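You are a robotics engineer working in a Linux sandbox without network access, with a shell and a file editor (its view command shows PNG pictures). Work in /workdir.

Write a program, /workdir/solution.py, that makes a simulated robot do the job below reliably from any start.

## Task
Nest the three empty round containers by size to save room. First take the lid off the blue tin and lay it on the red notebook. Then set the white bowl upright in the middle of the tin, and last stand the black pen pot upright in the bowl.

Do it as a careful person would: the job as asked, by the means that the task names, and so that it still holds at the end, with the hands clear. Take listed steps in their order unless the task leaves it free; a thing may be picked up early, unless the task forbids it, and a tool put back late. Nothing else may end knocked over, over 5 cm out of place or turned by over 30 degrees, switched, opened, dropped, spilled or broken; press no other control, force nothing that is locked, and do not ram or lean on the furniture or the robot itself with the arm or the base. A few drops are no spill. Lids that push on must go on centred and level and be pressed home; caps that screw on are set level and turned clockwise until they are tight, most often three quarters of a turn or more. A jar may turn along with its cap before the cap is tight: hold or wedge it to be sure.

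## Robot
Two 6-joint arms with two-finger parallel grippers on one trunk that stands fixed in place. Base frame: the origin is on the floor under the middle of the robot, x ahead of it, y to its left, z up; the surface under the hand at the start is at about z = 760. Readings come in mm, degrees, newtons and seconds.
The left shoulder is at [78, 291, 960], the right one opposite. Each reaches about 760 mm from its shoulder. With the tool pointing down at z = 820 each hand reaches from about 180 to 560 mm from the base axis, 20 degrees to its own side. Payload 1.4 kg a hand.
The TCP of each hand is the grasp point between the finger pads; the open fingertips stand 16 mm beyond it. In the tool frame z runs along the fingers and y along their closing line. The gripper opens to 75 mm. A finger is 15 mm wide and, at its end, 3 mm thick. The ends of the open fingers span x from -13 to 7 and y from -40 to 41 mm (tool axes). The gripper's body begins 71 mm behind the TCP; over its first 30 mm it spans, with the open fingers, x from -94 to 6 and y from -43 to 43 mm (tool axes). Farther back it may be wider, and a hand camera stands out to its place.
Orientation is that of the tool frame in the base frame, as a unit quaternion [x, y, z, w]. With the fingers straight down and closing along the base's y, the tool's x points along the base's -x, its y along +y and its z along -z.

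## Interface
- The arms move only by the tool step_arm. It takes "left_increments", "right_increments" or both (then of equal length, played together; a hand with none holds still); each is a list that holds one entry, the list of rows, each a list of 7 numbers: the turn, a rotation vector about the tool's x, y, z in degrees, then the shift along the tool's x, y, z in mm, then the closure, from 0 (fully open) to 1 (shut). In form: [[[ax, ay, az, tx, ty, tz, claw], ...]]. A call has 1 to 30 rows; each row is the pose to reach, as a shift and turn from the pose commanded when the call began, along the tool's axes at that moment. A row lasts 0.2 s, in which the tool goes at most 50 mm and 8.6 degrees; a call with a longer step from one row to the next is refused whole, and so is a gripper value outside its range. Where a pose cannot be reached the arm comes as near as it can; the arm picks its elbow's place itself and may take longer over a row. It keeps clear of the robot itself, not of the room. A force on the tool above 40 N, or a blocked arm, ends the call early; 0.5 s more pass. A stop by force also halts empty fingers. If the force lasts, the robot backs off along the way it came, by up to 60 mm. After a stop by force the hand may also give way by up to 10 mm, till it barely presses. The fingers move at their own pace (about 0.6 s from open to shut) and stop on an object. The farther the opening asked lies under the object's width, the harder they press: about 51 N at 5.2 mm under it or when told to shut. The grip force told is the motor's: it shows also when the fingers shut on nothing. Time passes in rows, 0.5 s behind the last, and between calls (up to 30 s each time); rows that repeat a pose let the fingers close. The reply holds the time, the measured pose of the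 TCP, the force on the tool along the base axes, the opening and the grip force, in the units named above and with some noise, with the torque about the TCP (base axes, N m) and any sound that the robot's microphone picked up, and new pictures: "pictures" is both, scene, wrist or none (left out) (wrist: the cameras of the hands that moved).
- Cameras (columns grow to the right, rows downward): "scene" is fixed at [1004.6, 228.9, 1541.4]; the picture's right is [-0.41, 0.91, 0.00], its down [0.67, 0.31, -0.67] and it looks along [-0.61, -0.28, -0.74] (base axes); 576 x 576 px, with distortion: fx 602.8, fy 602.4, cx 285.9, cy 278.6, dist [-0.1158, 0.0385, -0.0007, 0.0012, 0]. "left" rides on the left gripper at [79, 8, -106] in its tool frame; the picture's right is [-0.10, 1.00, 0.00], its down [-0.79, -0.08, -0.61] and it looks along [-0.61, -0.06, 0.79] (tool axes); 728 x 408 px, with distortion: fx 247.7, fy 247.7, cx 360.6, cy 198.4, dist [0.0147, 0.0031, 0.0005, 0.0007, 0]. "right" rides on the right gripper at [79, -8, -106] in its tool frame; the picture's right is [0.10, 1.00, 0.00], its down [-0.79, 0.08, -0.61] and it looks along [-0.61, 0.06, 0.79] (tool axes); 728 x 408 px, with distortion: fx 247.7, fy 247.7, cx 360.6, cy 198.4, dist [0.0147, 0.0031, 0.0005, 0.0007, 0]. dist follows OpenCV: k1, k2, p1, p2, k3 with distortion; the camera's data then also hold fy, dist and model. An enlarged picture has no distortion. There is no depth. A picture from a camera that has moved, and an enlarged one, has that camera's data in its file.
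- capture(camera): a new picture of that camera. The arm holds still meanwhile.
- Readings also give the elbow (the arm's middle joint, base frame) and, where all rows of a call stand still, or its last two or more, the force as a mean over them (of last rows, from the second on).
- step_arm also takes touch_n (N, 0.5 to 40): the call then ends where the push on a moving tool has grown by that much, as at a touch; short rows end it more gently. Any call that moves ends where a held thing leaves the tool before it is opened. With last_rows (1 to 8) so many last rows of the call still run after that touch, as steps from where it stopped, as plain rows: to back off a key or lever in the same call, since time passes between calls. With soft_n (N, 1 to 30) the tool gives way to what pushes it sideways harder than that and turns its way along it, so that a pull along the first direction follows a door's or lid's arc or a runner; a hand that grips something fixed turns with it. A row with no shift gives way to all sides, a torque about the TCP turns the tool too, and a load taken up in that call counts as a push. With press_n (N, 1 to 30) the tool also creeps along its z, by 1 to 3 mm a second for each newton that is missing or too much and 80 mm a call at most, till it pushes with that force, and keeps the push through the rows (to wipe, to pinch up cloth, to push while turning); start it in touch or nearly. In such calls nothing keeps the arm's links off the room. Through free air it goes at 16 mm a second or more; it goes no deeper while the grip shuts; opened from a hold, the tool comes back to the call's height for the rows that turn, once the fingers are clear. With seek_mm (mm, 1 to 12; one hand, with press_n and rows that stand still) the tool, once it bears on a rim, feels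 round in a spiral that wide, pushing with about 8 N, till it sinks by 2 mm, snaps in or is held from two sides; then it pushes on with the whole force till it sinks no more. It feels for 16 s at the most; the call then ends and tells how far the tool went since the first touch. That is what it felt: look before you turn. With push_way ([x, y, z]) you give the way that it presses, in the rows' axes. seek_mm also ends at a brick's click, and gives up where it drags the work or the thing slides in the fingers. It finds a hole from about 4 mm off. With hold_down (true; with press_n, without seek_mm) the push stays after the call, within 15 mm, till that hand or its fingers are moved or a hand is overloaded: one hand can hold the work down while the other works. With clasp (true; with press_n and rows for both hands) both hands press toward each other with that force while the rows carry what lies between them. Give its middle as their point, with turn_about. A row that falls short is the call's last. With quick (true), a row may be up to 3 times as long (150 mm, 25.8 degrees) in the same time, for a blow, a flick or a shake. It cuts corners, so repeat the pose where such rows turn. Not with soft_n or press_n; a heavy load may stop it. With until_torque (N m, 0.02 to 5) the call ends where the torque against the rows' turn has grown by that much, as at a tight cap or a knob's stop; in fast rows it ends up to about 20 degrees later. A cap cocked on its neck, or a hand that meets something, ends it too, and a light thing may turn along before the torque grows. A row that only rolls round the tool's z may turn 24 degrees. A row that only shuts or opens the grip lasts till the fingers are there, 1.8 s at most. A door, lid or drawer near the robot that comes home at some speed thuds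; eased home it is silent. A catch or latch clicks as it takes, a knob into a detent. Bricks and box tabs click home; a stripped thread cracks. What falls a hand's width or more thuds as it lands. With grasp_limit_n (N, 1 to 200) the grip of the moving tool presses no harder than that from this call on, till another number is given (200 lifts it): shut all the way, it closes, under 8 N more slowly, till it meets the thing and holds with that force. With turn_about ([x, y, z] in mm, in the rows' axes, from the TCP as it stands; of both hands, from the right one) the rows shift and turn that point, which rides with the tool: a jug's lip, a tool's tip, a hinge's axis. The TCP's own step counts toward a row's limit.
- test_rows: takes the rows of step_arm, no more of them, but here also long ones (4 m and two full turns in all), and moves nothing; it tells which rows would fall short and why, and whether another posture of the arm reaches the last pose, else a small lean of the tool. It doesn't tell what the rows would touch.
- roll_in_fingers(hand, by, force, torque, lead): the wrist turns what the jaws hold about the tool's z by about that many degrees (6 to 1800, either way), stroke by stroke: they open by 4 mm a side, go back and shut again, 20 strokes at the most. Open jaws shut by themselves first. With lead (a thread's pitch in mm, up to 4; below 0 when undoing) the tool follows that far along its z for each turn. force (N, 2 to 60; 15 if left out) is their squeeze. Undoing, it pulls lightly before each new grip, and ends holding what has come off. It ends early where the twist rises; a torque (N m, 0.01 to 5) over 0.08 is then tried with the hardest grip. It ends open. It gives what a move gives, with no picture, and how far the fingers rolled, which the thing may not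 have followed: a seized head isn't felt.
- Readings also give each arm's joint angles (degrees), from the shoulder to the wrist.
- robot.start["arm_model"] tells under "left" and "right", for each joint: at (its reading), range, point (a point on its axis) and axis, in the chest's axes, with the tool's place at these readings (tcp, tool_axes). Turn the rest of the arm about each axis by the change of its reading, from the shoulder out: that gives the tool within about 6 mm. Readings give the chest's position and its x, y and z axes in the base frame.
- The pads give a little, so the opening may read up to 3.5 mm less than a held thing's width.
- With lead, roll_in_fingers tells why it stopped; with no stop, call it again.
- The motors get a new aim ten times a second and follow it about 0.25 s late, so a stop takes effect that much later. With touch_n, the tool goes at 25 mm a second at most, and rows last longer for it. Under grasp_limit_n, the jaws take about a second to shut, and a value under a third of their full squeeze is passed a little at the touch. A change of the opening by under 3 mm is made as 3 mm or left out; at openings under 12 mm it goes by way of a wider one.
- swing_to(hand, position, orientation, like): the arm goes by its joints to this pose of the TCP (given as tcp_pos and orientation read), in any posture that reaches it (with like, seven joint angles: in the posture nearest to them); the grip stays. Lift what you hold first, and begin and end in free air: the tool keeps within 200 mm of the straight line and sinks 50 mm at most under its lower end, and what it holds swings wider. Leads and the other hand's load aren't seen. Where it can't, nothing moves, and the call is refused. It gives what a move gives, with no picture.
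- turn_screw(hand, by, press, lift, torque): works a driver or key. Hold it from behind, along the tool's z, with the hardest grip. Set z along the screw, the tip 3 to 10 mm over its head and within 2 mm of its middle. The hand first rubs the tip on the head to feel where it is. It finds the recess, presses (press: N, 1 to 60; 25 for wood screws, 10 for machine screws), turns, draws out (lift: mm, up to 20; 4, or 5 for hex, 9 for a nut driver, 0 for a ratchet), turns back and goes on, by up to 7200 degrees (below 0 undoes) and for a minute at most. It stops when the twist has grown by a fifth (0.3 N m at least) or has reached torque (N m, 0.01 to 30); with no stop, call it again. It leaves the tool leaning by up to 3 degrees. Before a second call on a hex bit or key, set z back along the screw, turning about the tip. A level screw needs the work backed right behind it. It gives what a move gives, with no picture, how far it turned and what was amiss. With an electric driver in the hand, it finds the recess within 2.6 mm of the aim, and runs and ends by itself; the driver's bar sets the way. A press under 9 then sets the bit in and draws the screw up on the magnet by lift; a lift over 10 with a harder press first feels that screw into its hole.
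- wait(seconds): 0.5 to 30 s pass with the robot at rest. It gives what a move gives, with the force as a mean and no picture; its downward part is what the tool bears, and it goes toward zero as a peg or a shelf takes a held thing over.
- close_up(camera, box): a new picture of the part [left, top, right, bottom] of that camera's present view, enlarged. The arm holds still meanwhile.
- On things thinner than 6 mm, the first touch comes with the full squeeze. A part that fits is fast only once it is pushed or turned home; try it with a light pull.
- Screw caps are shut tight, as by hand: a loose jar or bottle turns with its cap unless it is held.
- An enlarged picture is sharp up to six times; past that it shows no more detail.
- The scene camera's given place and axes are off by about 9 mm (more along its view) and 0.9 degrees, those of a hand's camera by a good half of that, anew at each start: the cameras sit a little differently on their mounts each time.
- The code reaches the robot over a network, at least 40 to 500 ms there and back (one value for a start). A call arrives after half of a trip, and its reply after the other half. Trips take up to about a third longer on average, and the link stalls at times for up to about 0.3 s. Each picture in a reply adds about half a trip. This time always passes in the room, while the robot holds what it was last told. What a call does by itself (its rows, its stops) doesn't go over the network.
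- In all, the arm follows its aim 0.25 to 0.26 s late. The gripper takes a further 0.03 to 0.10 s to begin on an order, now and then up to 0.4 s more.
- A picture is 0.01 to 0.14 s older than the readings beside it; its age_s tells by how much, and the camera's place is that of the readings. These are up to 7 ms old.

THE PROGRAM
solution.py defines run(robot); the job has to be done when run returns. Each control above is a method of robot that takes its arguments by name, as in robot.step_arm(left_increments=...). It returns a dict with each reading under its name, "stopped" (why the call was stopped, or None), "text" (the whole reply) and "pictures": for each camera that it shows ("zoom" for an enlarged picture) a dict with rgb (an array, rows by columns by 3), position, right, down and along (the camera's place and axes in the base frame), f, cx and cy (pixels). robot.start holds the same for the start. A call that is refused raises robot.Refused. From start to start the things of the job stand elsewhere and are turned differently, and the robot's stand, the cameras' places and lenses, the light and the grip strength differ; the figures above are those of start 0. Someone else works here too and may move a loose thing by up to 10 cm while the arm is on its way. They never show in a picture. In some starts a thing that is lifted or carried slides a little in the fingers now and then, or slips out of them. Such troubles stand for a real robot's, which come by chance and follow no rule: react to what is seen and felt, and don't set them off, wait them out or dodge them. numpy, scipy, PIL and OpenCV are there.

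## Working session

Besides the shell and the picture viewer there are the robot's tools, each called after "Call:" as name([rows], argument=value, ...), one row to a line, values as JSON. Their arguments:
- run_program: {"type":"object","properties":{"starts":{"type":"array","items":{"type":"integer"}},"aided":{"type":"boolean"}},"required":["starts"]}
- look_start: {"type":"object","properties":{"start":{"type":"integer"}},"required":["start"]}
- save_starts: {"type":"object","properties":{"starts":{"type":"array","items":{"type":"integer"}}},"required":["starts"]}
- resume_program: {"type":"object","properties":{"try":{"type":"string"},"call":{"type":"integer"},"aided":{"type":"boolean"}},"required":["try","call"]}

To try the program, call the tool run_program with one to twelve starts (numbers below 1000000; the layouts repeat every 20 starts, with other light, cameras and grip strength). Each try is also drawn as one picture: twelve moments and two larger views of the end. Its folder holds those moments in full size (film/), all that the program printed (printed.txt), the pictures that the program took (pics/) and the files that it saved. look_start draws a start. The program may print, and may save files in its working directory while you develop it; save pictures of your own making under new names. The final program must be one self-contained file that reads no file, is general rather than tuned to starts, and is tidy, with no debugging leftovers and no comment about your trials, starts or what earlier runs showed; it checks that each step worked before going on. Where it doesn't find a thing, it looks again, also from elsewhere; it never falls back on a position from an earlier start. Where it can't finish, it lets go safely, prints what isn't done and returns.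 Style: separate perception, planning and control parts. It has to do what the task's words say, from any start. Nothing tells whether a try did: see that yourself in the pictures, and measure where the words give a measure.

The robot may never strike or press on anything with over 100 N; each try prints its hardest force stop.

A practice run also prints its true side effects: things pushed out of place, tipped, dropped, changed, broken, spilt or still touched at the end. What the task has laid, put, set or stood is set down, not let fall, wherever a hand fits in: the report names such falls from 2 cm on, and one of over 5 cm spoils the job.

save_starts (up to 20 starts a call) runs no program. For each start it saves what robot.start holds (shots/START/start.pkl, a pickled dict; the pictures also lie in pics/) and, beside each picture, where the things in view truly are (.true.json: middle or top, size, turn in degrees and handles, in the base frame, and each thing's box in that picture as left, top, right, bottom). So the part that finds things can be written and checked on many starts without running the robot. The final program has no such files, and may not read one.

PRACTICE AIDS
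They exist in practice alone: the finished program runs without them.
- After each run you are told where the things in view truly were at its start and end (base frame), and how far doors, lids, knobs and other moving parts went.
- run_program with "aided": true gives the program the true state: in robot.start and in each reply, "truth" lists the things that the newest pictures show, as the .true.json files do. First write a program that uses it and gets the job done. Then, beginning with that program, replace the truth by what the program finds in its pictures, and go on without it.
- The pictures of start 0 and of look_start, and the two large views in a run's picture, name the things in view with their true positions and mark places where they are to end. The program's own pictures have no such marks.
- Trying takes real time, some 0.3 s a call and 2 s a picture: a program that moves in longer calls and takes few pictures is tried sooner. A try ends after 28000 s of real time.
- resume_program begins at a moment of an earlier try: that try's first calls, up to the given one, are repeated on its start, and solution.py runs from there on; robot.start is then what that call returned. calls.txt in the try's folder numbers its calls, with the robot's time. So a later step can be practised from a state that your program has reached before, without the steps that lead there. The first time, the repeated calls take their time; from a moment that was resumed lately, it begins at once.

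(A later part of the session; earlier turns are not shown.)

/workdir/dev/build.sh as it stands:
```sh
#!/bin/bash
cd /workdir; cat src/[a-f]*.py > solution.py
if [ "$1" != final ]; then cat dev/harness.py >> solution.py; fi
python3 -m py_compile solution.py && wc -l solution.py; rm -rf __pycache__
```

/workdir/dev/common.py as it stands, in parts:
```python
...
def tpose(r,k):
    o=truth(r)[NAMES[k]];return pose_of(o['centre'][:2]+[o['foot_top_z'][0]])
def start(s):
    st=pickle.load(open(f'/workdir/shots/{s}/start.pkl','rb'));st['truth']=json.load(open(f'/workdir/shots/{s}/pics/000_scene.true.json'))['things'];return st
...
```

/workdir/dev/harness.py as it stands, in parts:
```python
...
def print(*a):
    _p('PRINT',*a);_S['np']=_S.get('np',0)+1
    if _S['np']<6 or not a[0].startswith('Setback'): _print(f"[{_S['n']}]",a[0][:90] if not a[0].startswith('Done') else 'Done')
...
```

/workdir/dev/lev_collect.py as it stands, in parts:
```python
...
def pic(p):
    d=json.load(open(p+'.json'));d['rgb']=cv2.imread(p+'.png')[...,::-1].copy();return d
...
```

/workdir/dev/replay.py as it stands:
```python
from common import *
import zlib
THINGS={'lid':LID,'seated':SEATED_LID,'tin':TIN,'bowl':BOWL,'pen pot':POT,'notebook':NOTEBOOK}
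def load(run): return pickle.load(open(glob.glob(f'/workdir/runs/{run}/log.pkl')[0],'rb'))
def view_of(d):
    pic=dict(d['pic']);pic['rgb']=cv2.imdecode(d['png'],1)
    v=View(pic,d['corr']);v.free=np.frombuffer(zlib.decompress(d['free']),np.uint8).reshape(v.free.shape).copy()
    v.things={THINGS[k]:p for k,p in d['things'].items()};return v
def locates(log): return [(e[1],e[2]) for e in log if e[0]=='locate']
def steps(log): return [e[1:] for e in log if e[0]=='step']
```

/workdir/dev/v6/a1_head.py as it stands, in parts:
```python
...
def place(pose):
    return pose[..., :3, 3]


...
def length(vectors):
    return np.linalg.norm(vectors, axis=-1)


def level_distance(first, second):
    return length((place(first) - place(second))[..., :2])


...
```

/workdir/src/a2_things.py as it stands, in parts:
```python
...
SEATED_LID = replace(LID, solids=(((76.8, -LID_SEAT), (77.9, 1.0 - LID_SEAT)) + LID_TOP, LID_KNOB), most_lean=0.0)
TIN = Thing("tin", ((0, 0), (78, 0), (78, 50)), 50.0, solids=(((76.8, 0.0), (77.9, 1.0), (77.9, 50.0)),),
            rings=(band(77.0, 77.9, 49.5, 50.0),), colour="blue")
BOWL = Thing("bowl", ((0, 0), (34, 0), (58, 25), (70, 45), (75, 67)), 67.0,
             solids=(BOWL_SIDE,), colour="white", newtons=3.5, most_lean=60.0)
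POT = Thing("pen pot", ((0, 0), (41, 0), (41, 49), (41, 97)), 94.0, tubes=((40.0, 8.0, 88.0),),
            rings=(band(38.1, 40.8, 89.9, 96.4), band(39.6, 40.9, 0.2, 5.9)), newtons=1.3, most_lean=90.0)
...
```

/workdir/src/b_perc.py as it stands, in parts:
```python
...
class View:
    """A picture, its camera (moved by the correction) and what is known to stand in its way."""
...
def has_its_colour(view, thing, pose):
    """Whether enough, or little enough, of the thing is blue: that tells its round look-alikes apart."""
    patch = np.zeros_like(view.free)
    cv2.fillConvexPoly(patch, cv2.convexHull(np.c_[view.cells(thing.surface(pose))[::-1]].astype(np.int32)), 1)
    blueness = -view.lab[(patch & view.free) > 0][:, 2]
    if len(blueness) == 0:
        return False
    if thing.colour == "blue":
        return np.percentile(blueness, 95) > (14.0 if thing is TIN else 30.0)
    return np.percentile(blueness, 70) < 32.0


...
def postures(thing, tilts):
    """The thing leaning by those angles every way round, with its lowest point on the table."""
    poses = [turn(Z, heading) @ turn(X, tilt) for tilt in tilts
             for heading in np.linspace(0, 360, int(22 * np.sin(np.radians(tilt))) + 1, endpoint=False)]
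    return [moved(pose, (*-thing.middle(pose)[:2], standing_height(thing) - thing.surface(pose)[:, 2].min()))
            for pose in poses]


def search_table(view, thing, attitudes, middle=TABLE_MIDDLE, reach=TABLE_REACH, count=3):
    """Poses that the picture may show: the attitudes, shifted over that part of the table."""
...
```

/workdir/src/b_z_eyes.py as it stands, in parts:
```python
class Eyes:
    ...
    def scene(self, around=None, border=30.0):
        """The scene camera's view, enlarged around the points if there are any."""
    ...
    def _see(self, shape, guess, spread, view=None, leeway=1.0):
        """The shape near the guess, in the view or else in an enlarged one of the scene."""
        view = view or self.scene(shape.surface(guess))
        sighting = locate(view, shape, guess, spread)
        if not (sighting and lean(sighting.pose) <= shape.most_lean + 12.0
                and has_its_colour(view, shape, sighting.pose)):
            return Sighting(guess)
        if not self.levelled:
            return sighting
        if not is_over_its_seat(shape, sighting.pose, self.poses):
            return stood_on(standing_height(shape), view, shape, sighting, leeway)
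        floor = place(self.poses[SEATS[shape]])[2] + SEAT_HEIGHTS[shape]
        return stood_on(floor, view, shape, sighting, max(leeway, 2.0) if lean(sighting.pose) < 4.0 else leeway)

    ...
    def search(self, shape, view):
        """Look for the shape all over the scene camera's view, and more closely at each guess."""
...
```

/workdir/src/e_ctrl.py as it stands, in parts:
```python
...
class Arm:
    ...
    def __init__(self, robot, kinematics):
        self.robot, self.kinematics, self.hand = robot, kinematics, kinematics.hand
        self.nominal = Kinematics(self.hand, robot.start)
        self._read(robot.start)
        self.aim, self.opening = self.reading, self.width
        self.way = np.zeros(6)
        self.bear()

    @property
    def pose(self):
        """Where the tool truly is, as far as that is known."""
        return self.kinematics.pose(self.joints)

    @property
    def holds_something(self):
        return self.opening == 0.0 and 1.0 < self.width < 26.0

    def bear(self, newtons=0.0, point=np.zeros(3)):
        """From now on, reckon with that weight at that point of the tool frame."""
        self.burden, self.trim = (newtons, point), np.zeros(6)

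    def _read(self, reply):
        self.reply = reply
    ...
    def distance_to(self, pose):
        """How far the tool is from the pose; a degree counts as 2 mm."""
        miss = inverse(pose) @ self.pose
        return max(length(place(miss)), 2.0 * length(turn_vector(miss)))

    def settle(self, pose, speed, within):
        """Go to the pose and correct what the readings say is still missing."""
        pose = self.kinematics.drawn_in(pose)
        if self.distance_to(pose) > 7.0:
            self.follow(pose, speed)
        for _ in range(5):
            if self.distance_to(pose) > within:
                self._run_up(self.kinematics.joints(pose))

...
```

View /tmp/a.png

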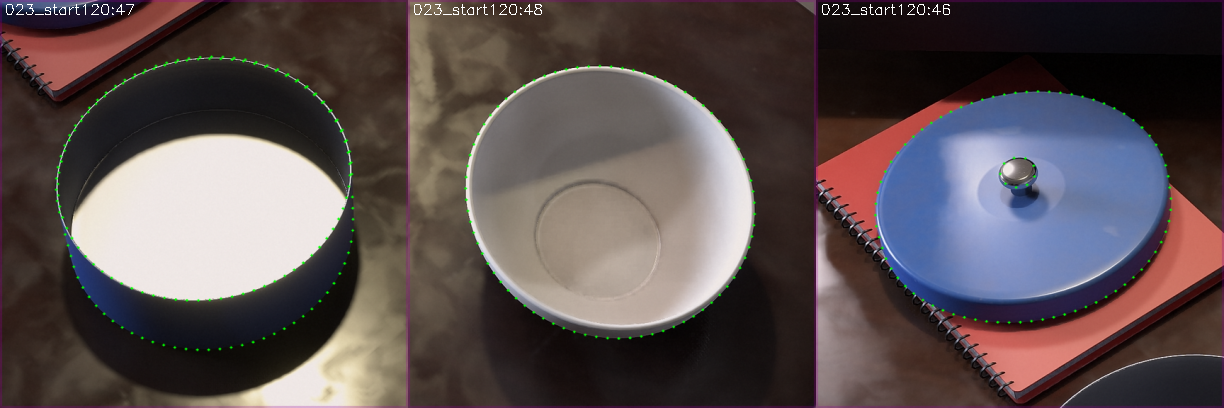

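```bash
cd /workdir/dev; cat > tincol2.py <<'EOF'
from replay import *
out={}
for run in sorted(glob.glob('/workdir/runs/0[12]*/log.pkl')):
    r=run.split('/')[-2]
    if int(r[:3])<12 or r[:3] in('020',): continue
    for n,d in locates(load(r)):
        if not d['res'][4] or d['tag'] is None or d['tag'][1]!='scene': continue
        T=d['truth'];nm={'seated':'lid','lid':'lid','tin':'notions tin','bowl':'button bowl','pen pot':'pen pot'}[d['name']]
        if nm not in T: continue
        off=length(place(d['res'][0])[:2]-np.array(T[nm]['centre'][:2]))
        out.setdefault((d['name'],off<45),[]).append((round(float(d['res'][2]),2),round(float(d['res'][1]),2),round(float(d['res'][3]),2),r,n,int(off)))
for k,L in sorted(out.items()):
    if k[1]: print(k,len(L),np.percentile([x[0]*100 for x in L],[0,1,5,25,50]))
    else: print(k,len(L),sorted(L)[::-1][:8])
EOF
python3 tincol2.py
```

```text
('bowl', np.False_) 36 [(0.73, 0.7, 1.69, '017_start13', 94, 224), (0.71, 0.7, 1.66, '015_start13', 105, 119), (0.7, 1.0, 1.38, '015_start6', 8, 285), (0.68, 0.74, 1.59, '017_start13', 97, 224), (0.68, 0.73, 1.56, '014_start1', 127, 126), (0.66, 0.86, 1.56, '014_start1', 93, 291), (0.65, 1.0, 1.37, '014_start6', 8, 275), (0.65, 0.71, 1.5, '017_start13', 129, 120)]
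('bowl', np.True_) 662 [58.  71.6 81.  91.  96. ]
('lid', np.False_) 3 [(0.71, 0.58, 1.29, '022_start118', 6, 290), (0.71, 0.58, 1.29, '021_start118', 6, 290), (0.56, 0.9, 0.52, '014_start8', 37, 263)]
('lid', np.True_) 472 [58.  72.7 81.  94.  96. ]
('pen pot', np.False_) 3 [(0.63, 0.43, 0.62, '014_start8', 160, 74), (0.56, 0.67, 0.52, '014_start4', 388, 54), (0.55, 0.56, 0.49, '014_start4', 201, 64)]
('pen pot', np.True_) 516 [55. 57. 60. 68. 72.]
('seated', np.True_) 92 [87.  87.  90.5 93.  96. ]
('tin', np.False_) 12 [(0.78, 0.38, 1.75, '015_start13', 140, 80), (0.65, 0.49, 1.19, '015_start13', 170, 249), (0.65, 0.49, 1.14, '015_start13', 161, 252), (0.64, 0.49, 1.17, '015_start13', 151, 251), (0.63, 0.5, 1.14, '015_start13', 241, 256), (0.62, 0.53, 1.1, '015_start13', 187, 249), (0.62, 0.51, 1.1, '015_start13', 259, 253), (0.59, 0.49, 1.13, '015_start13', 223, 259)]
('tin', np.True_) 343 [57.  66.4 76.  84.  90. ]
```

```bash
cd /workdir; python3 - <<'EOF'
def rep(path, old, new):
    s = open(path).read()
    assert s.count(old) == 1, (path, old)
    open(path, 'w').write(s.replace(old, new))
rep('src/b_perc.py',
'''    blueness = -view.lab[(patch & view.free) > 0][:, 2]
    if len(blueness) == 0:
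        return False
    if thing.colour == "blue":
        return np.percentile(blueness, 95) > (14.0 if thing is TIN else 30.0)
    return np.percentile(blueness, 70) < 32.0
''',
'''    red, _, blue = view.rgb[(patch & view.free) > 0].T
    blueness = (blue - red) / (blue + red + 20.0)
    if len(blueness) == 0:
        return False
    if thing.colour == "blue":
        return np.percentile(blueness, 96) > (0.11 if thing is TIN else 0.21)
    return np.percentile(blueness, 70) < 0.19
''')
rep('src/b_perc.py',
'''    @property
    def merit(self):
''',
'''    @property
    def is_beyond_doubt(self):
        return self.seen > 0.4 and self.support > 0.76

    @property
    def merit(self):
''')
rep('src/b_z_eyes.py',
'''                and has_its_colour(view, shape, sighting.pose)):
''',
'''                and (sighting.is_beyond_doubt or has_its_colour(view, shape, sighting.pose))):
''')
rep('src/e_ctrl.py',
'''        """Go to the pose and correct what the readings say is still missing."""
''',
'''        """Go to the pose and correct what the readings say is still missing, asking less each time."""
''')
rep('src/e_ctrl.py',
'''        for _ in range(5):
            if self.distance_to(pose) > within:
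''',
'''        for leniency in (0.0, 0.0, 0.5, 1.0, 1.5, 2.0, 2.5):
            if self.distance_to(pose) > within + leniency:
''')
EOF
cd dev; cat > col3.py <<'EOF'
from replay import *
out={}
for run in sorted(glob.glob('/workdir/runs/0[12]*/log.pkl')):
    r=run.split('/')[-2]
    if int(r[:3])<12 or r[:3] in('020',): continue
    cnt={}
    for n,d in locates(load(r)):
        if not d['res'][4] or d['tag'] is None or d['res'][2]<0.65: continue
        T=d['truth'];nm={'seated':'lid','lid':'lid','tin':'notions tin','bowl':'button bowl','pen pot':'pen pot'}[d['name']]
        if nm not in T or length(place(d['res'][0])[:2]-np.array(T[nm]['centre'][:2]))>45: continue
        key=(d['name'],d['tag'][1]=='scene');cnt[key]=cnt.get(key,0)+1
        if cnt[key]>(8 if key[1] else 1): continue
        ok=has_its_colour(view_of(d),THINGS[d['name']],d['res'][0]);out.setdefault(key,[]).append((ok,r,n))
for k,L in sorted(out.items()): print(k,len(L),[x[1:] for x in L if not x[0]][:8])
EOF
python3 col3.py
cat > t4.py <<'EOF'
from common import *
from lev_collect import pic
res=pickle.load(open('/tmp/lev.pkl','rb'));bad=[];n=0
for run in sorted(glob.glob('/workdir/runs/01[89]*')+glob.glob('/workdir/runs/023*')):
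    st=start(int(run.split('start')[1])%20)
    sc=sorted(glob.glob(run+'/pics/*scene.png'));v=View(pic(sc[1][:-4]))
    for th in (SEATED_LID,BOWL,POT):
        gs=search_table(v,th,postures(th,[0.0]));d=[level_distance(g,tpose(st,th)) for g in gs];n+=1
        if not d or d[0]>60: bad.append((run[-12:],th.name,np.round(d)))
    # open tin: the first scene picture after the first left/right switch is not needed; take the 7th scene picture
    v=View(pic(sc[6][:-4]));gs=search_table(v,TIN,postures(TIN,[0.0]));d=[level_distance(g,tpose(st,TIN)) for g in gs]
    if not d or min(d)>60: bad.append((run[-12:],'tin',np.round(d)))
print(n,bad)
EOF
python3 t4.py
```

```text
('bowl', False) 44 []
('bowl', True) 352 []
('lid', False) 42 []
('lid', True) 351 []
('pen pot', False) 43 []
('pen pot', True) 341 []
('seated', False) 42 []
('seated', True) 92 []
('tin', False) 29 []
('tin', True) 299 []
96 [('023_start120', 'tin', array([204., 173.]))]
```

```bash
cd /workdir; dev/build.sh; cat > dev/flags.py <<'EOF'
import sys,glob,re
import numpy as np
for f in sorted(glob.glob('/workdir/runs/%s*/trace.txt'%sys.argv[1])):
    out=[];stage=''
    for l in open(f):
        m=re.match(r'\[(\d+) (\d+)s\] +(.*)',l)
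        if not m: continue
        n,t=m.group(1),m.group(3)
        if t.startswith(('pick_up','set_down','look_around','put_aside')): stage=t.strip()
        if t.startswith('survey') and not t.startswith('survey []'): out.append(f'{n}:missing {t[7:t.index("]")+1]}')
        if t.startswith('locate scene') and 'FAIL' in t and not stage.startswith('look'): out.append(f'{n}:sceneFAIL {t.split()[2]} '+re.search(r'seen \S+ sup \S+',t).group(0))
        if t.startswith(('locate left','locate right')) and 'FAIL' in t and stage.startswith('pick'): out.append(f'{n}:wristFAIL {t.split()[2]} '+re.search(r'seen \S+ sup \S+',t).group(0))
        if t.startswith('fingers') and float(t.split()[1])<0.8: out.append(f'{n}:fingers {t.split()[1]}')
        if t.startswith(('SOUND','REFUSED','REACH')): out.append(f'{n}:{t[:70]}')
        if t.startswith('PRINT Setback'): out.append(f'{n}:{t[15:45]}')
        if t.startswith('grasps') and t.count("('")<3: out.append(f'{n}:{t}')
    print(f.split('/')[-2],out)
EOF
python3 dev/flags.py 023
```

```text
1632 solution.py
023_start102 ['104:the right arm stopped: stopped', '105:the pen pot is no longer in th']
023_start115 []
023_start120 ["53:missing ['tin']", "61:missing ['tin']", '114:wristFAIL pen seen 0.65 sup 0.58', '114:wristFAIL pen seen 0.48 sup 0.54', '114:wristFAIL pen seen 0.44 sup 0.36']
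023_start121 []
023_start123 ['65:the left arm stopped: stopped ', '66:the bowl is no longer in the h']
023_start124 ['105:wristFAIL pen seen 0.82 sup 0.38', '105:wristFAIL pen seen 0.57 sup 0.30']
023_start125 []
023_start126 ['99:the right hand does not get to']
023_start127 []
023_start129 ['52:wristFAIL bowl seen 0.89 sup 0.12', '54:the bowl is not where it was.', '117:wristFAIL pen seen 0.80 sup 0.35', '117:wristFAIL pen seen 0.38 sup 0.44']
023_start131 []
023_start132 []
```

Call:
run_program(starts=[120,122,128,130,133,134,135,136,137,138,139,112], aided=true)

```text
start 120: the program ran to its end; ended at 244 s after 123 calls; force stops 0; side effects: none; picture: runs/024_start120/film.png
truly, at the start (base frame, mm): notions tin middle [476.0, -37.0, 785.0], turned -135.0 degrees; notebook middle [269.0, -152.0, 766.0], turned 132.0 degrees; button bowl middle [635.0, 177.0, 794.0], turned 34.0 degrees; pen pot middle [745.0, -80.0, 809.0], turned -43.0 degrees; button bowl top [635.0, 177.0, 768.0], turned 34.0 degrees; clear ruler middle [322.0, -596.0, 762.0], turned 121.0 degrees; pattern paper middle [393.0, -646.0, 760.0], its own corners [[226.0, -368.0, 762.0], [199.0, -902.0, 761.0], [557.0, -923.0, 768.0], [582.0, -389.0, 764.0]], 100% lying open; lid middle [476.0, -37.0, 813.0], turned -135.0 degrees
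truly, at the end (base frame, mm): notions tin middle [476.0, -38.0, 785.0], turned -135.0 degrees; notebook middle [269.0, -152.0, 766.0], turned 132.0 degrees; button bowl middle [475.0, -38.0, 801.0], turned 24.0 degrees; pen pot middle [475.0, -38.0, 830.0], turned -25.0 degrees; button bowl top [475.0, -38.0, 775.0], turned 24.0 degrees; clear ruler middle [322.0, -596.0, 762.0], turned 121.0 degrees; pattern paper middle [393.0, -646.0, 760.0], its own corners [[226.0, -368.0, 762.0], [199.0, -902.0, 761.0], [557.0, -923.0, 768.0], [582.0, -389.0, 764.0]], 100% lying open; lid middle [269.0, -147.0, 790.0], turned -105.0 degrees
[123] Done
calls 123 clock 239.7 real 416

start 122: the program ran to its end; ended at 235 s after 127 calls; force stops 0; side effects: none; picture: runs/024_start122/film.png
truly, at the start (base frame, mm): notions tin middle [511.0, -73.0, 785.0], turned -135.0 degrees; notebook middle [329.0, -288.0, 767.0], turned -165.0 degrees; button bowl middle [733.0, 98.0, 794.0], turned -100.0 degrees; pen pot middle [721.0, -136.0, 809.0], turned -144.0 degrees; button bowl top [733.0, 98.0, 768.0], turned -100.0 degrees; lid middle [511.0, -73.0, 813.0], turned -135.0 degrees
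truly, at the end (base frame, mm): notions tin middle [511.0, -73.0, 785.0], turned -135.0 degrees; notebook middle [329.0, -288.0, 766.0], turned -165.0 degrees; button bowl middle [511.0, -72.0, 801.0], turned -116.0 degrees; pen pot middle [511.0, -72.0, 830.0], turned -132.0 degrees; lid middle [329.0, -284.0, 790.0], turned -120.0 degrees; clear ruler middle [357.0, -632.0, 762.0], turned 122.0 degrees; pattern paper middle [429.0, -681.0, 760.0], its own corners [[261.0, -403.0, 761.0], [235.0, -938.0, 761.0], [593.0, -958.0, 768.0], [617.0, -424.0, 764.0]], 100% lying open
[127] Done
calls 127 clock 232.0 real 396

start 128: the program ran to its end; ended at 229 s after 121 calls; force stops 0; side effects: none; picture: runs/024_start128/film.png
truly, at the start (base frame, mm): notions tin middle [440.0, -73.0, 785.0], turned -135.0 degrees; notebook middle [283.0, -310.0, 767.0], turned -39.0 degrees; button bowl middle [618.0, 126.0, 794.0], turned -13.0 degrees; pen pot middle [606.0, -155.0, 809.0], turned -69.0 degrees; button bowl top [618.0, 126.0, 768.0], turned -13.0 degrees; lid middle [440.0, -73.0, 813.0], turned -135.0 degrees
truly, at the end (base frame, mm): notions tin middle [440.0, -73.0, 785.0], turned -135.0 degrees; notebook middle [283.0, -310.0, 766.0], turned -39.0 degrees; button bowl middle [439.0, -71.0, 801.0], turned -26.0 degrees; pen pot middle [439.0, -71.0, 830.0], turned -48.0 degrees; button bowl top [439.0, -71.0, 775.0], turned -26.0 degrees; lid middle [305.0, -306.0, 790.0], turned 150.0 degrees; clear ruler middle [286.0, -632.0, 762.0], turned 121.0 degrees; pattern paper middle [358.0, -681.0, 760.0], its own corners [[191.0, -404.0, 762.0], [164.0, -938.0, 761.0], [522.0, -958.0, 768.0], [546.0, -424.0, 764.0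]], 100% lying open
[121] Done
calls 121 clock 225.7 real 423

start 130: the program ran to its end; ended at 235 s after 141 calls; force stops 0; side effects: none; picture: runs/024_start130/film.png
truly, at the start (base frame, mm): notions tin middle [405.0, -108.0, 785.0], turned -135.0 degrees; notebook middle [262.0, -398.0, 767.0], turned 33.0 degrees; button bowl middle [549.0, 185.0, 794.0], turned 10.0 degrees; pen pot middle [640.0, -122.0, 809.0], turned 170.0 degrees; button bowl top [549.0, 185.0, 768.0], turned 10.0 degrees; lid middle [405.0, -108.0, 813.0], turned -135.0 degrees; clear ruler middle [251.0, -667.0, 762.0], turned 121.0 degrees; pattern paper middle [323.0, -717.0, 760.0], its own corners [[155.0, -439.0, 762.0], [128.0, -973.0, 761.0], [487.0, -994.0, 768.0], [511.0, -460.0, 764.0]], 100% lying open
truly, at the end (base frame, mm): notions tin middle [405.0, -108.0, 785.0], turned -135.0 degrees; notebook middle [262.0, -398.0, 767.0], turned 33.0 degrees; button bowl middle [403.0, -108.0, 801.0], turned -18.0 degrees; pen pot middle [403.0, -108.0, 830.0], turned 168.0 degrees; button bowl top [403.0, -108.0, 775.0], turned -18.0 degrees; lid middle [300.0, -391.0, 790.0], turned 150.0 degrees; clear ruler middle [251.0, -667.0, 762.0], turned 121.0 degrees; pattern paper middle [323.0, -717.0, 760.0], its own corners [[155.0, -439.0, 762.0], [128.0, -973.0, 761.0], [487.0, -994.0, 768.0], [511.0, -460.0, 764.0]], 100% lying open
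[90] Setback: the pen pot is not where it was.
[141] Done
calls 141 clock 232.8 real 464

start 133: the program ran to its end; ended at 241 s after 144 calls; force stops 0; side effects: none; picture: runs/024_start133/film.png
truly, at the start (base frame, mm): notions tin middle [476.0, -108.0, 785.0], turned -135.0 degrees; notebook middle [362.0, -324.0, 767.0], turned 16.0 degrees; button bowl middle [680.0, 22.0, 794.0], turned -107.0 degrees; pen pot middle [624.0, -188.0, 809.0], turned -96.0 degrees; button bowl top [680.0, 22.0, 768.0], turned -107.0 degrees; lid middle [476.0, -108.0, 813.0], turned -135.0 degrees
truly, at the end (base frame, mm): notions tin middle [475.0, -108.0, 785.0], turned -135.0 degrees; notebook middle [362.0, -324.0, 766.0], turned 16.0 degrees; button bowl middle [477.0, -109.0, 801.0], turned -112.0 degrees; pen pot middle [477.0, -109.0, 830.0], turned -87.0 degrees; button bowl top [477.0, -109.0, 775.0], turned -112.0 degrees; lid middle [367.0, -320.0, 790.0], turned -165.0 degrees; clear ruler middle [322.0, -667.0, 762.0], turned 121.0 degrees; pattern paper middle [393.0, -717.0, 760.0], its own corners [[226.0, -439.0, 762.0], [199.0, -973.0, 761.0], [557.0, -994.0, 768.0], [582.0, -460.0, 764.0]], 100% lying open
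[58] Setback: the bowl is not where it was.
[144] Done
calls 144 clock 238.7 real 469

start 134: the program ran to its end; ended at 236 s after 119 calls; force stops 0; side effects: none; picture: runs/024_start134/film.png
truly, at the start (base frame, mm): notions tin middle [440.0, -73.0, 785.0], turned -135.0 degrees; notebook middle [363.0, -311.0, 767.0], turned -135.0 degrees; button bowl middle [518.0, 214.0, 794.0], turned 97.0 degrees; pen pot middle [614.0, -226.0, 809.0], turned -166.0 degrees; button bowl top [518.0, 214.0, 768.0], turned 97.0 degrees; clear ruler middle [286.0, -632.0, 762.0], turned 121.0 degrees; lid middle [440.0, -73.0, 813.0], turned -135.0 degrees; pattern paper middle [358.0, -681.0, 760.0], its own corners [[191.0, -404.0, 762.0], [164.0, -938.0, 761.0], [522.0, -959.0, 768.0], [546.0, -425.0, 764.0]], 100% lying open
truly, at the end (base frame, mm): notions tin middle [440.0, -73.0, 785.0], turned -135.0 degrees; notebook middle [363.0, -311.0, 766.0], turned -135.0 degrees; button bowl middle [439.0, -75.0, 801.0], turned 67.0 degrees; pen pot middle [439.0, -75.0, 830.0], turned -132.0 degrees; button bowl top [439.0, -75.0, 775.0], turned 67.0 degrees; lid middle [362.0, -312.0, 790.0], turned 180.0 degrees; clear ruler middle [286.0, -632.0, 762.0], turned 121.0 degrees; pattern paper middle [358.0, -681.0, 760.0], its own corners [[191.0, -404.0, 762.0], [164.0, -938.0, 761.0], [522.0, -959.0, 768.0], [546.0, -425.0, 764.0]], 100% lying open
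[119] Done
calls 119 clock 230.5 real 413

start 135: the program ran to its end; ended at 223 s after 118 calls; force stops 0; side effects: none; picture: runs/024_start135/film.png
truly, at the start (base frame, mm): notions tin middle [440.0, -73.0, 785.0], turned -135.0 degrees; notebook middle [313.0, -356.0, 767.0], turned -69.0 degrees; button bowl middle [516.0, 198.0, 794.0], turned 21.0 degrees; pen pot middle [649.0, -221.0, 809.0], turned 57.0 degrees; button bowl top [516.0, 198.0, 768.0], turned 21.0 degrees; clear ruler middle [286.0, -632.0, 762.0], turned 121.0 degrees; lid middle [440.0, -73.0, 813.0], turned -135.0 degrees; pattern paper middle [358.0, -681.0, 760.0], its own corners [[191.0, -404.0, 762.0], [164.0, -938.0, 761.0], [522.0, -959.0, 768.0], [546.0, -425.0, 764.0]], 100% lying open
truly, at the end (base frame, mm): notions tin middle [440.0, -73.0, 785.0], turned -135.0 degrees; notebook middle [313.0, -356.0, 766.0], turned -69.0 degrees; button bowl middle [437.0, -72.0, 801.0], turned -8.0 degrees; pen pot middle [437.0, -72.0, 830.0], turned 81.0 degrees; button bowl top [437.0, -72.0, 775.0], turned -8.0 degrees; lid middle [319.0, -356.0, 790.0], turned 165.0 degrees; clear ruler middle [286.0, -632.0, 762.0], turned 121.0 degrees; pattern paper middle [358.0, -681.0, 760.0], its own corners [[191.0, -404.0, 762.0], [164.0, -938.0, 761.0], [522.0, -959.0, 768.0], [546.0, -425.0, 764.0]], 100% lying open
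[118] Done
calls 118 clock 218.6 real 380

start 136: the program ran to its end; ended at 230 s after 139 calls; force stops 0; side effects: none; picture: runs/024_start136/film.png
truly, at the start (base frame, mm): notions tin middle [440.0, -143.0, 785.0], turned -135.0 degrees; notebook middle [278.0, -322.0, 766.0], turned -49.0 degrees; button bowl middle [691.0, 6.0, 794.0], turned -16.0 degrees; pen pot middle [573.0, -291.0, 809.0], turned -125.0 degrees; button bowl top [691.0, 6.0, 768.0], turned -16.0 degrees; lid middle [440.0, -143.0, 813.0], turned -135.0 degrees
truly, at the end (base frame, mm): notions tin middle [440.0, -143.0, 785.0], turned -135.0 degrees; notebook middle [278.0, -322.0, 766.0], turned -49.0 degrees; button bowl middle [443.0, -144.0, 801.0], turned -4.0 degrees; pen pot middle [443.0, -144.0, 830.0], turned -103.0 degrees; button bowl top [443.0, -144.0, 775.0], turned -4.0 degrees; lid middle [299.0, -321.0, 790.0], turned 165.0 degrees; clear ruler middle [286.0, -702.0, 762.0], turned 121.0 degrees; pattern paper middle [358.0, -752.0, 760.0], its own corners [[191.0, -474.0, 762.0], [164.0, -1008.0, 761.0], [522.0, -1029.0, 768.0], [546.0, -495.0, 764.0]], 100% lying open
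[56] Setback: the bowl is not where it was.
[139] Done
calls 139 clock 228.0 real 439

start 137: the program ran to its end; ended at 236 s after 121 calls; force stops 0; side effects: none; picture: runs/024_start137/film.png
truly, at the start (base frame, mm): notions tin middle [440.0, -73.0, 785.0], turned -135.0 degrees; notebook middle [365.0, -298.0, 767.0], turned 40.0 degrees; button bowl middle [704.0, 57.0, 794.0], turned 10.0 degrees; pen pot middle [626.0, -208.0, 809.0], turned -137.0 degrees; button bowl top [704.0, 57.0, 768.0], turned 10.0 degrees; lid middle [440.0, -73.0, 813.0], turned -135.0 degrees
truly, at the end (base frame, mm): notions tin middle [441.0, -73.0, 785.0], turned -135.0 degrees; notebook middle [365.0, -298.0, 766.0], turned 40.0 degrees; button bowl middle [439.0, -74.0, 801.0], turned -14.0 degrees; pen pot middle [439.0, -74.0, 830.0], turned -108.0 degrees; button bowl top [439.0, -74.0, 775.0], turned -14.0 degrees; lid middle [368.0, -294.0, 790.0], turned -171.0 degrees; clear ruler middle [286.0, -632.0, 762.0], turned 121.0 degrees; pattern paper middle [358.0, -681.0, 760.0], its own corners [[191.0, -404.0, 762.0], [164.0, -938.0, 761.0], [522.0, -958.0, 768.0], [546.0, -424.0, 764.0]], 100% lying open
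[121] Done
calls 121 clock 232.4 real 425

start 138: the program ran to its end; ended at 451 s after 247 calls; force stops 0; side effects: none; picture: runs/024_start138/film.png
truly, at the start (base frame, mm): notions tin middle [476.0, -108.0, 785.0], turned -135.0 degrees; notebook middle [297.0, -355.0, 766.0], turned 92.0 degrees; button bowl middle [670.0, 42.0, 794.0], turned -144.0 degrees; pen pot middle [769.0, -188.0, 809.0], turned -1.0 degrees; button bowl top [670.0, 42.0, 768.0], turned -144.0 degrees; lid middle [476.0, -108.0, 813.0], turned -135.0 degrees
truly, at the end (base frame, mm): notions tin middle [474.0, -110.0, 785.0], turned -135.0 degrees; notebook middle [297.0, -355.0, 766.0], turned 92.0 degrees; button bowl middle [477.0, -109.0, 801.0], turned -111.0 degrees; pen pot middle [476.0, -109.0, 830.0], turned 23.0 degrees; button bowl top [477.0, -109.0, 775.0], turned -111.0 degrees; lid middle [301.0, -350.0, 790.0], turned 157.0 degrees; clear ruler middle [321.0, -667.0, 762.0], turned 121.0 degrees; pattern paper middle [393.0, -717.0, 760.0], its own corners [[226.0, -439.0, 762.0], [199.0, -973.0, 761.0], [557.0, -994.0, 768.0], [582.0, -460.0, 764.0]], 100% lying open
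[65] Setback: the left arm stopped: stopped in row 10 (left hand): the held thing left the tool
[66] Setback: the bowl is no longer in the hand.
[96] Setback: the right arm stopped: stopped in row 14 (right hand): the held thing left the to
[97] Setback: the bowl is no longer in the hand.
[126] Setback: the left arm stopped: stopped in row 11 (left hand): the held thing left the tool
[247] Done
calls 247 clock 448.1 real 753

start 139: the program ran to its end; ended at 182 s after 114 calls; force stops 0; side effects: none; picture: runs/024_start139/film.png
truly, at the start (base frame, mm): notions tin middle [413.0, 260.0, 785.0], turned -90.0 degrees; notebook middle [378.0, -85.0, 766.0], turned -36.0 degrees; button bowl middle [393.0, 489.0, 794.0], turned 50.0 degrees; pen pot middle [615.0, 468.0, 809.0], turned 67.0 degrees; button bowl top [393.0, 489.0, 768.0], turned 50.0 degrees; lid middle [413.0, 260.0, 813.0], turned -90.0 degrees; clear ruler middle [699.0, -244.0, 762.0], turned 166.0 degrees; marker cap middle [507.0, -611.0, 769.0], turned -55.0 degrees; pattern paper middle [785.0, -229.0, 760.0], its own corners [[470.0, -151.0, 762.0], [829.0, -547.0, 761.0], [1097.0, -309.0, 768.0], [736.0, 86.0, 764.0]], 100% lying open
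truly, at the end (base frame, mm): notions tin middle [412.0, 259.0, 785.0], turned -90.0 degrees; notebook middle [378.0, -85.0, 766.0], turned -36.0 degrees; button bowl middle [412.0, 259.0, 801.0], turned 6.0 degrees; pen pot middle [412.0, 259.0, 830.0], turned 39.0 degrees; button bowl top [412.0, 259.0, 775.0], turned 6.0 degrees; marker cap middle [507.0, -611.0, 769.0], turned -55.0 degrees; pattern weight middle [485.0, -755.0, 777.0], turned -90.0 degrees; lid middle [377.0, -85.0, 790.0], turned -135.0 degrees
[114] Done
calls 114 clock 179.8 real 341

start 112: the program ran to its end; ended at 200 s after 131 calls; force stops 0; side effects: none; picture: runs/024_start112/film.png
truly, at the start (base frame, mm): notions tin middle [440.0, -73.0, 785.0], turned -135.0 degrees; notebook middle [295.0, -292.0, 766.0], turned 86.0 degrees; button bowl middle [609.0, 15.0, 794.0], turned 53.0 degrees; pen pot middle [726.0, -187.0, 809.0], turned 76.0 degrees; button bowl top [609.0, 15.0, 768.0], turned 53.0 degrees; lid middle [440.0, -73.0, 813.0], turned -135.0 degrees
truly, at the end (base frame, mm): notions tin middle [440.0, -73.0, 785.0], turned -135.0 degrees; notebook middle [295.0, -292.0, 766.0], turned 86.0 degrees; button bowl middle [439.0, -72.0, 801.0], turned 22.0 degrees; pen pot middle [439.0, -72.0, 830.0], turned 87.0 degrees; button bowl top [439.0, -72.0, 775.0], turned 22.0 degrees; lid middle [301.0, -285.0, 790.0], turned -120.0 degrees; clear ruler middle [286.0, -632.0, 762.0], turned 121.0 degrees; pattern paper middle [358.0, -681.0, 760.0], its own corners [[191.0, -404.0, 762.0], [164.0, -938.0, 761.0], [522.0, -958.0, 768.0], [546.0, -424.0, 764.0]], 100% lying open
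[28] Setback: the notebook is not where it was.
[131] Done
calls 131 clock 198.7 real 370
```

```bash
cd /workdir && cat dev/build.sh && python3 dev/flags.py 024 | head -80 && ls runs | tail -15
```

```text
#!/bin/bash
cd /workdir; cat src/[a-f]*.py > solution.py
if [ "$1" != final ]; then cat dev/harness.py >> solution.py; fi
python3 -m py_compile solution.py && wc -l solution.py; rm -rf __pycache__
024_start112 ['28:the notebook is not where it w']
024_start120 []
024_start122 []
024_start128 ['97:wristFAIL pen seen 0.85 sup 0.34', '97:wristFAIL pen seen 0.89 sup 0.26']
024_start130 ['88:wristFAIL pen seen 0.75 sup 0.27', '90:the pen pot is not where it wa']
024_start133 ['56:wristFAIL bowl seen 0.58 sup 0.33', '58:the bowl is not where it was.']
024_start134 []
024_start135 []
024_start136 ['54:wristFAIL bowl seen 0.67 sup 0.21', '56:the bowl is not where it was.', '116:wristFAIL pen seen 0.74 sup 0.33', '116:wristFAIL pen seen 0.80 sup 0.33']
024_start137 []
024_start138 ['65:the left arm stopped: stopped ', '66:the bowl is no longer in the h', '96:the right arm stopped: stopped', '97:the bowl is no longer in the h', '126:the left arm stopped: stopped ', '127:the bowl is no longer in the h', '160:the right arm stopped: stopped', '161:the bowl is no longer in the h', '221:wristFAIL pen seen 0.75 sup 0.43', '221:wristFAIL pen seen 0.41 sup 0.34']
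024_start139 []
023_start129
023_start131
023_start132
024_start112
024_start120
024_start122
024_start128
024_start130
024_start133
024_start134
024_start135
024_start136
024_start137
024_start138
024_start139
```

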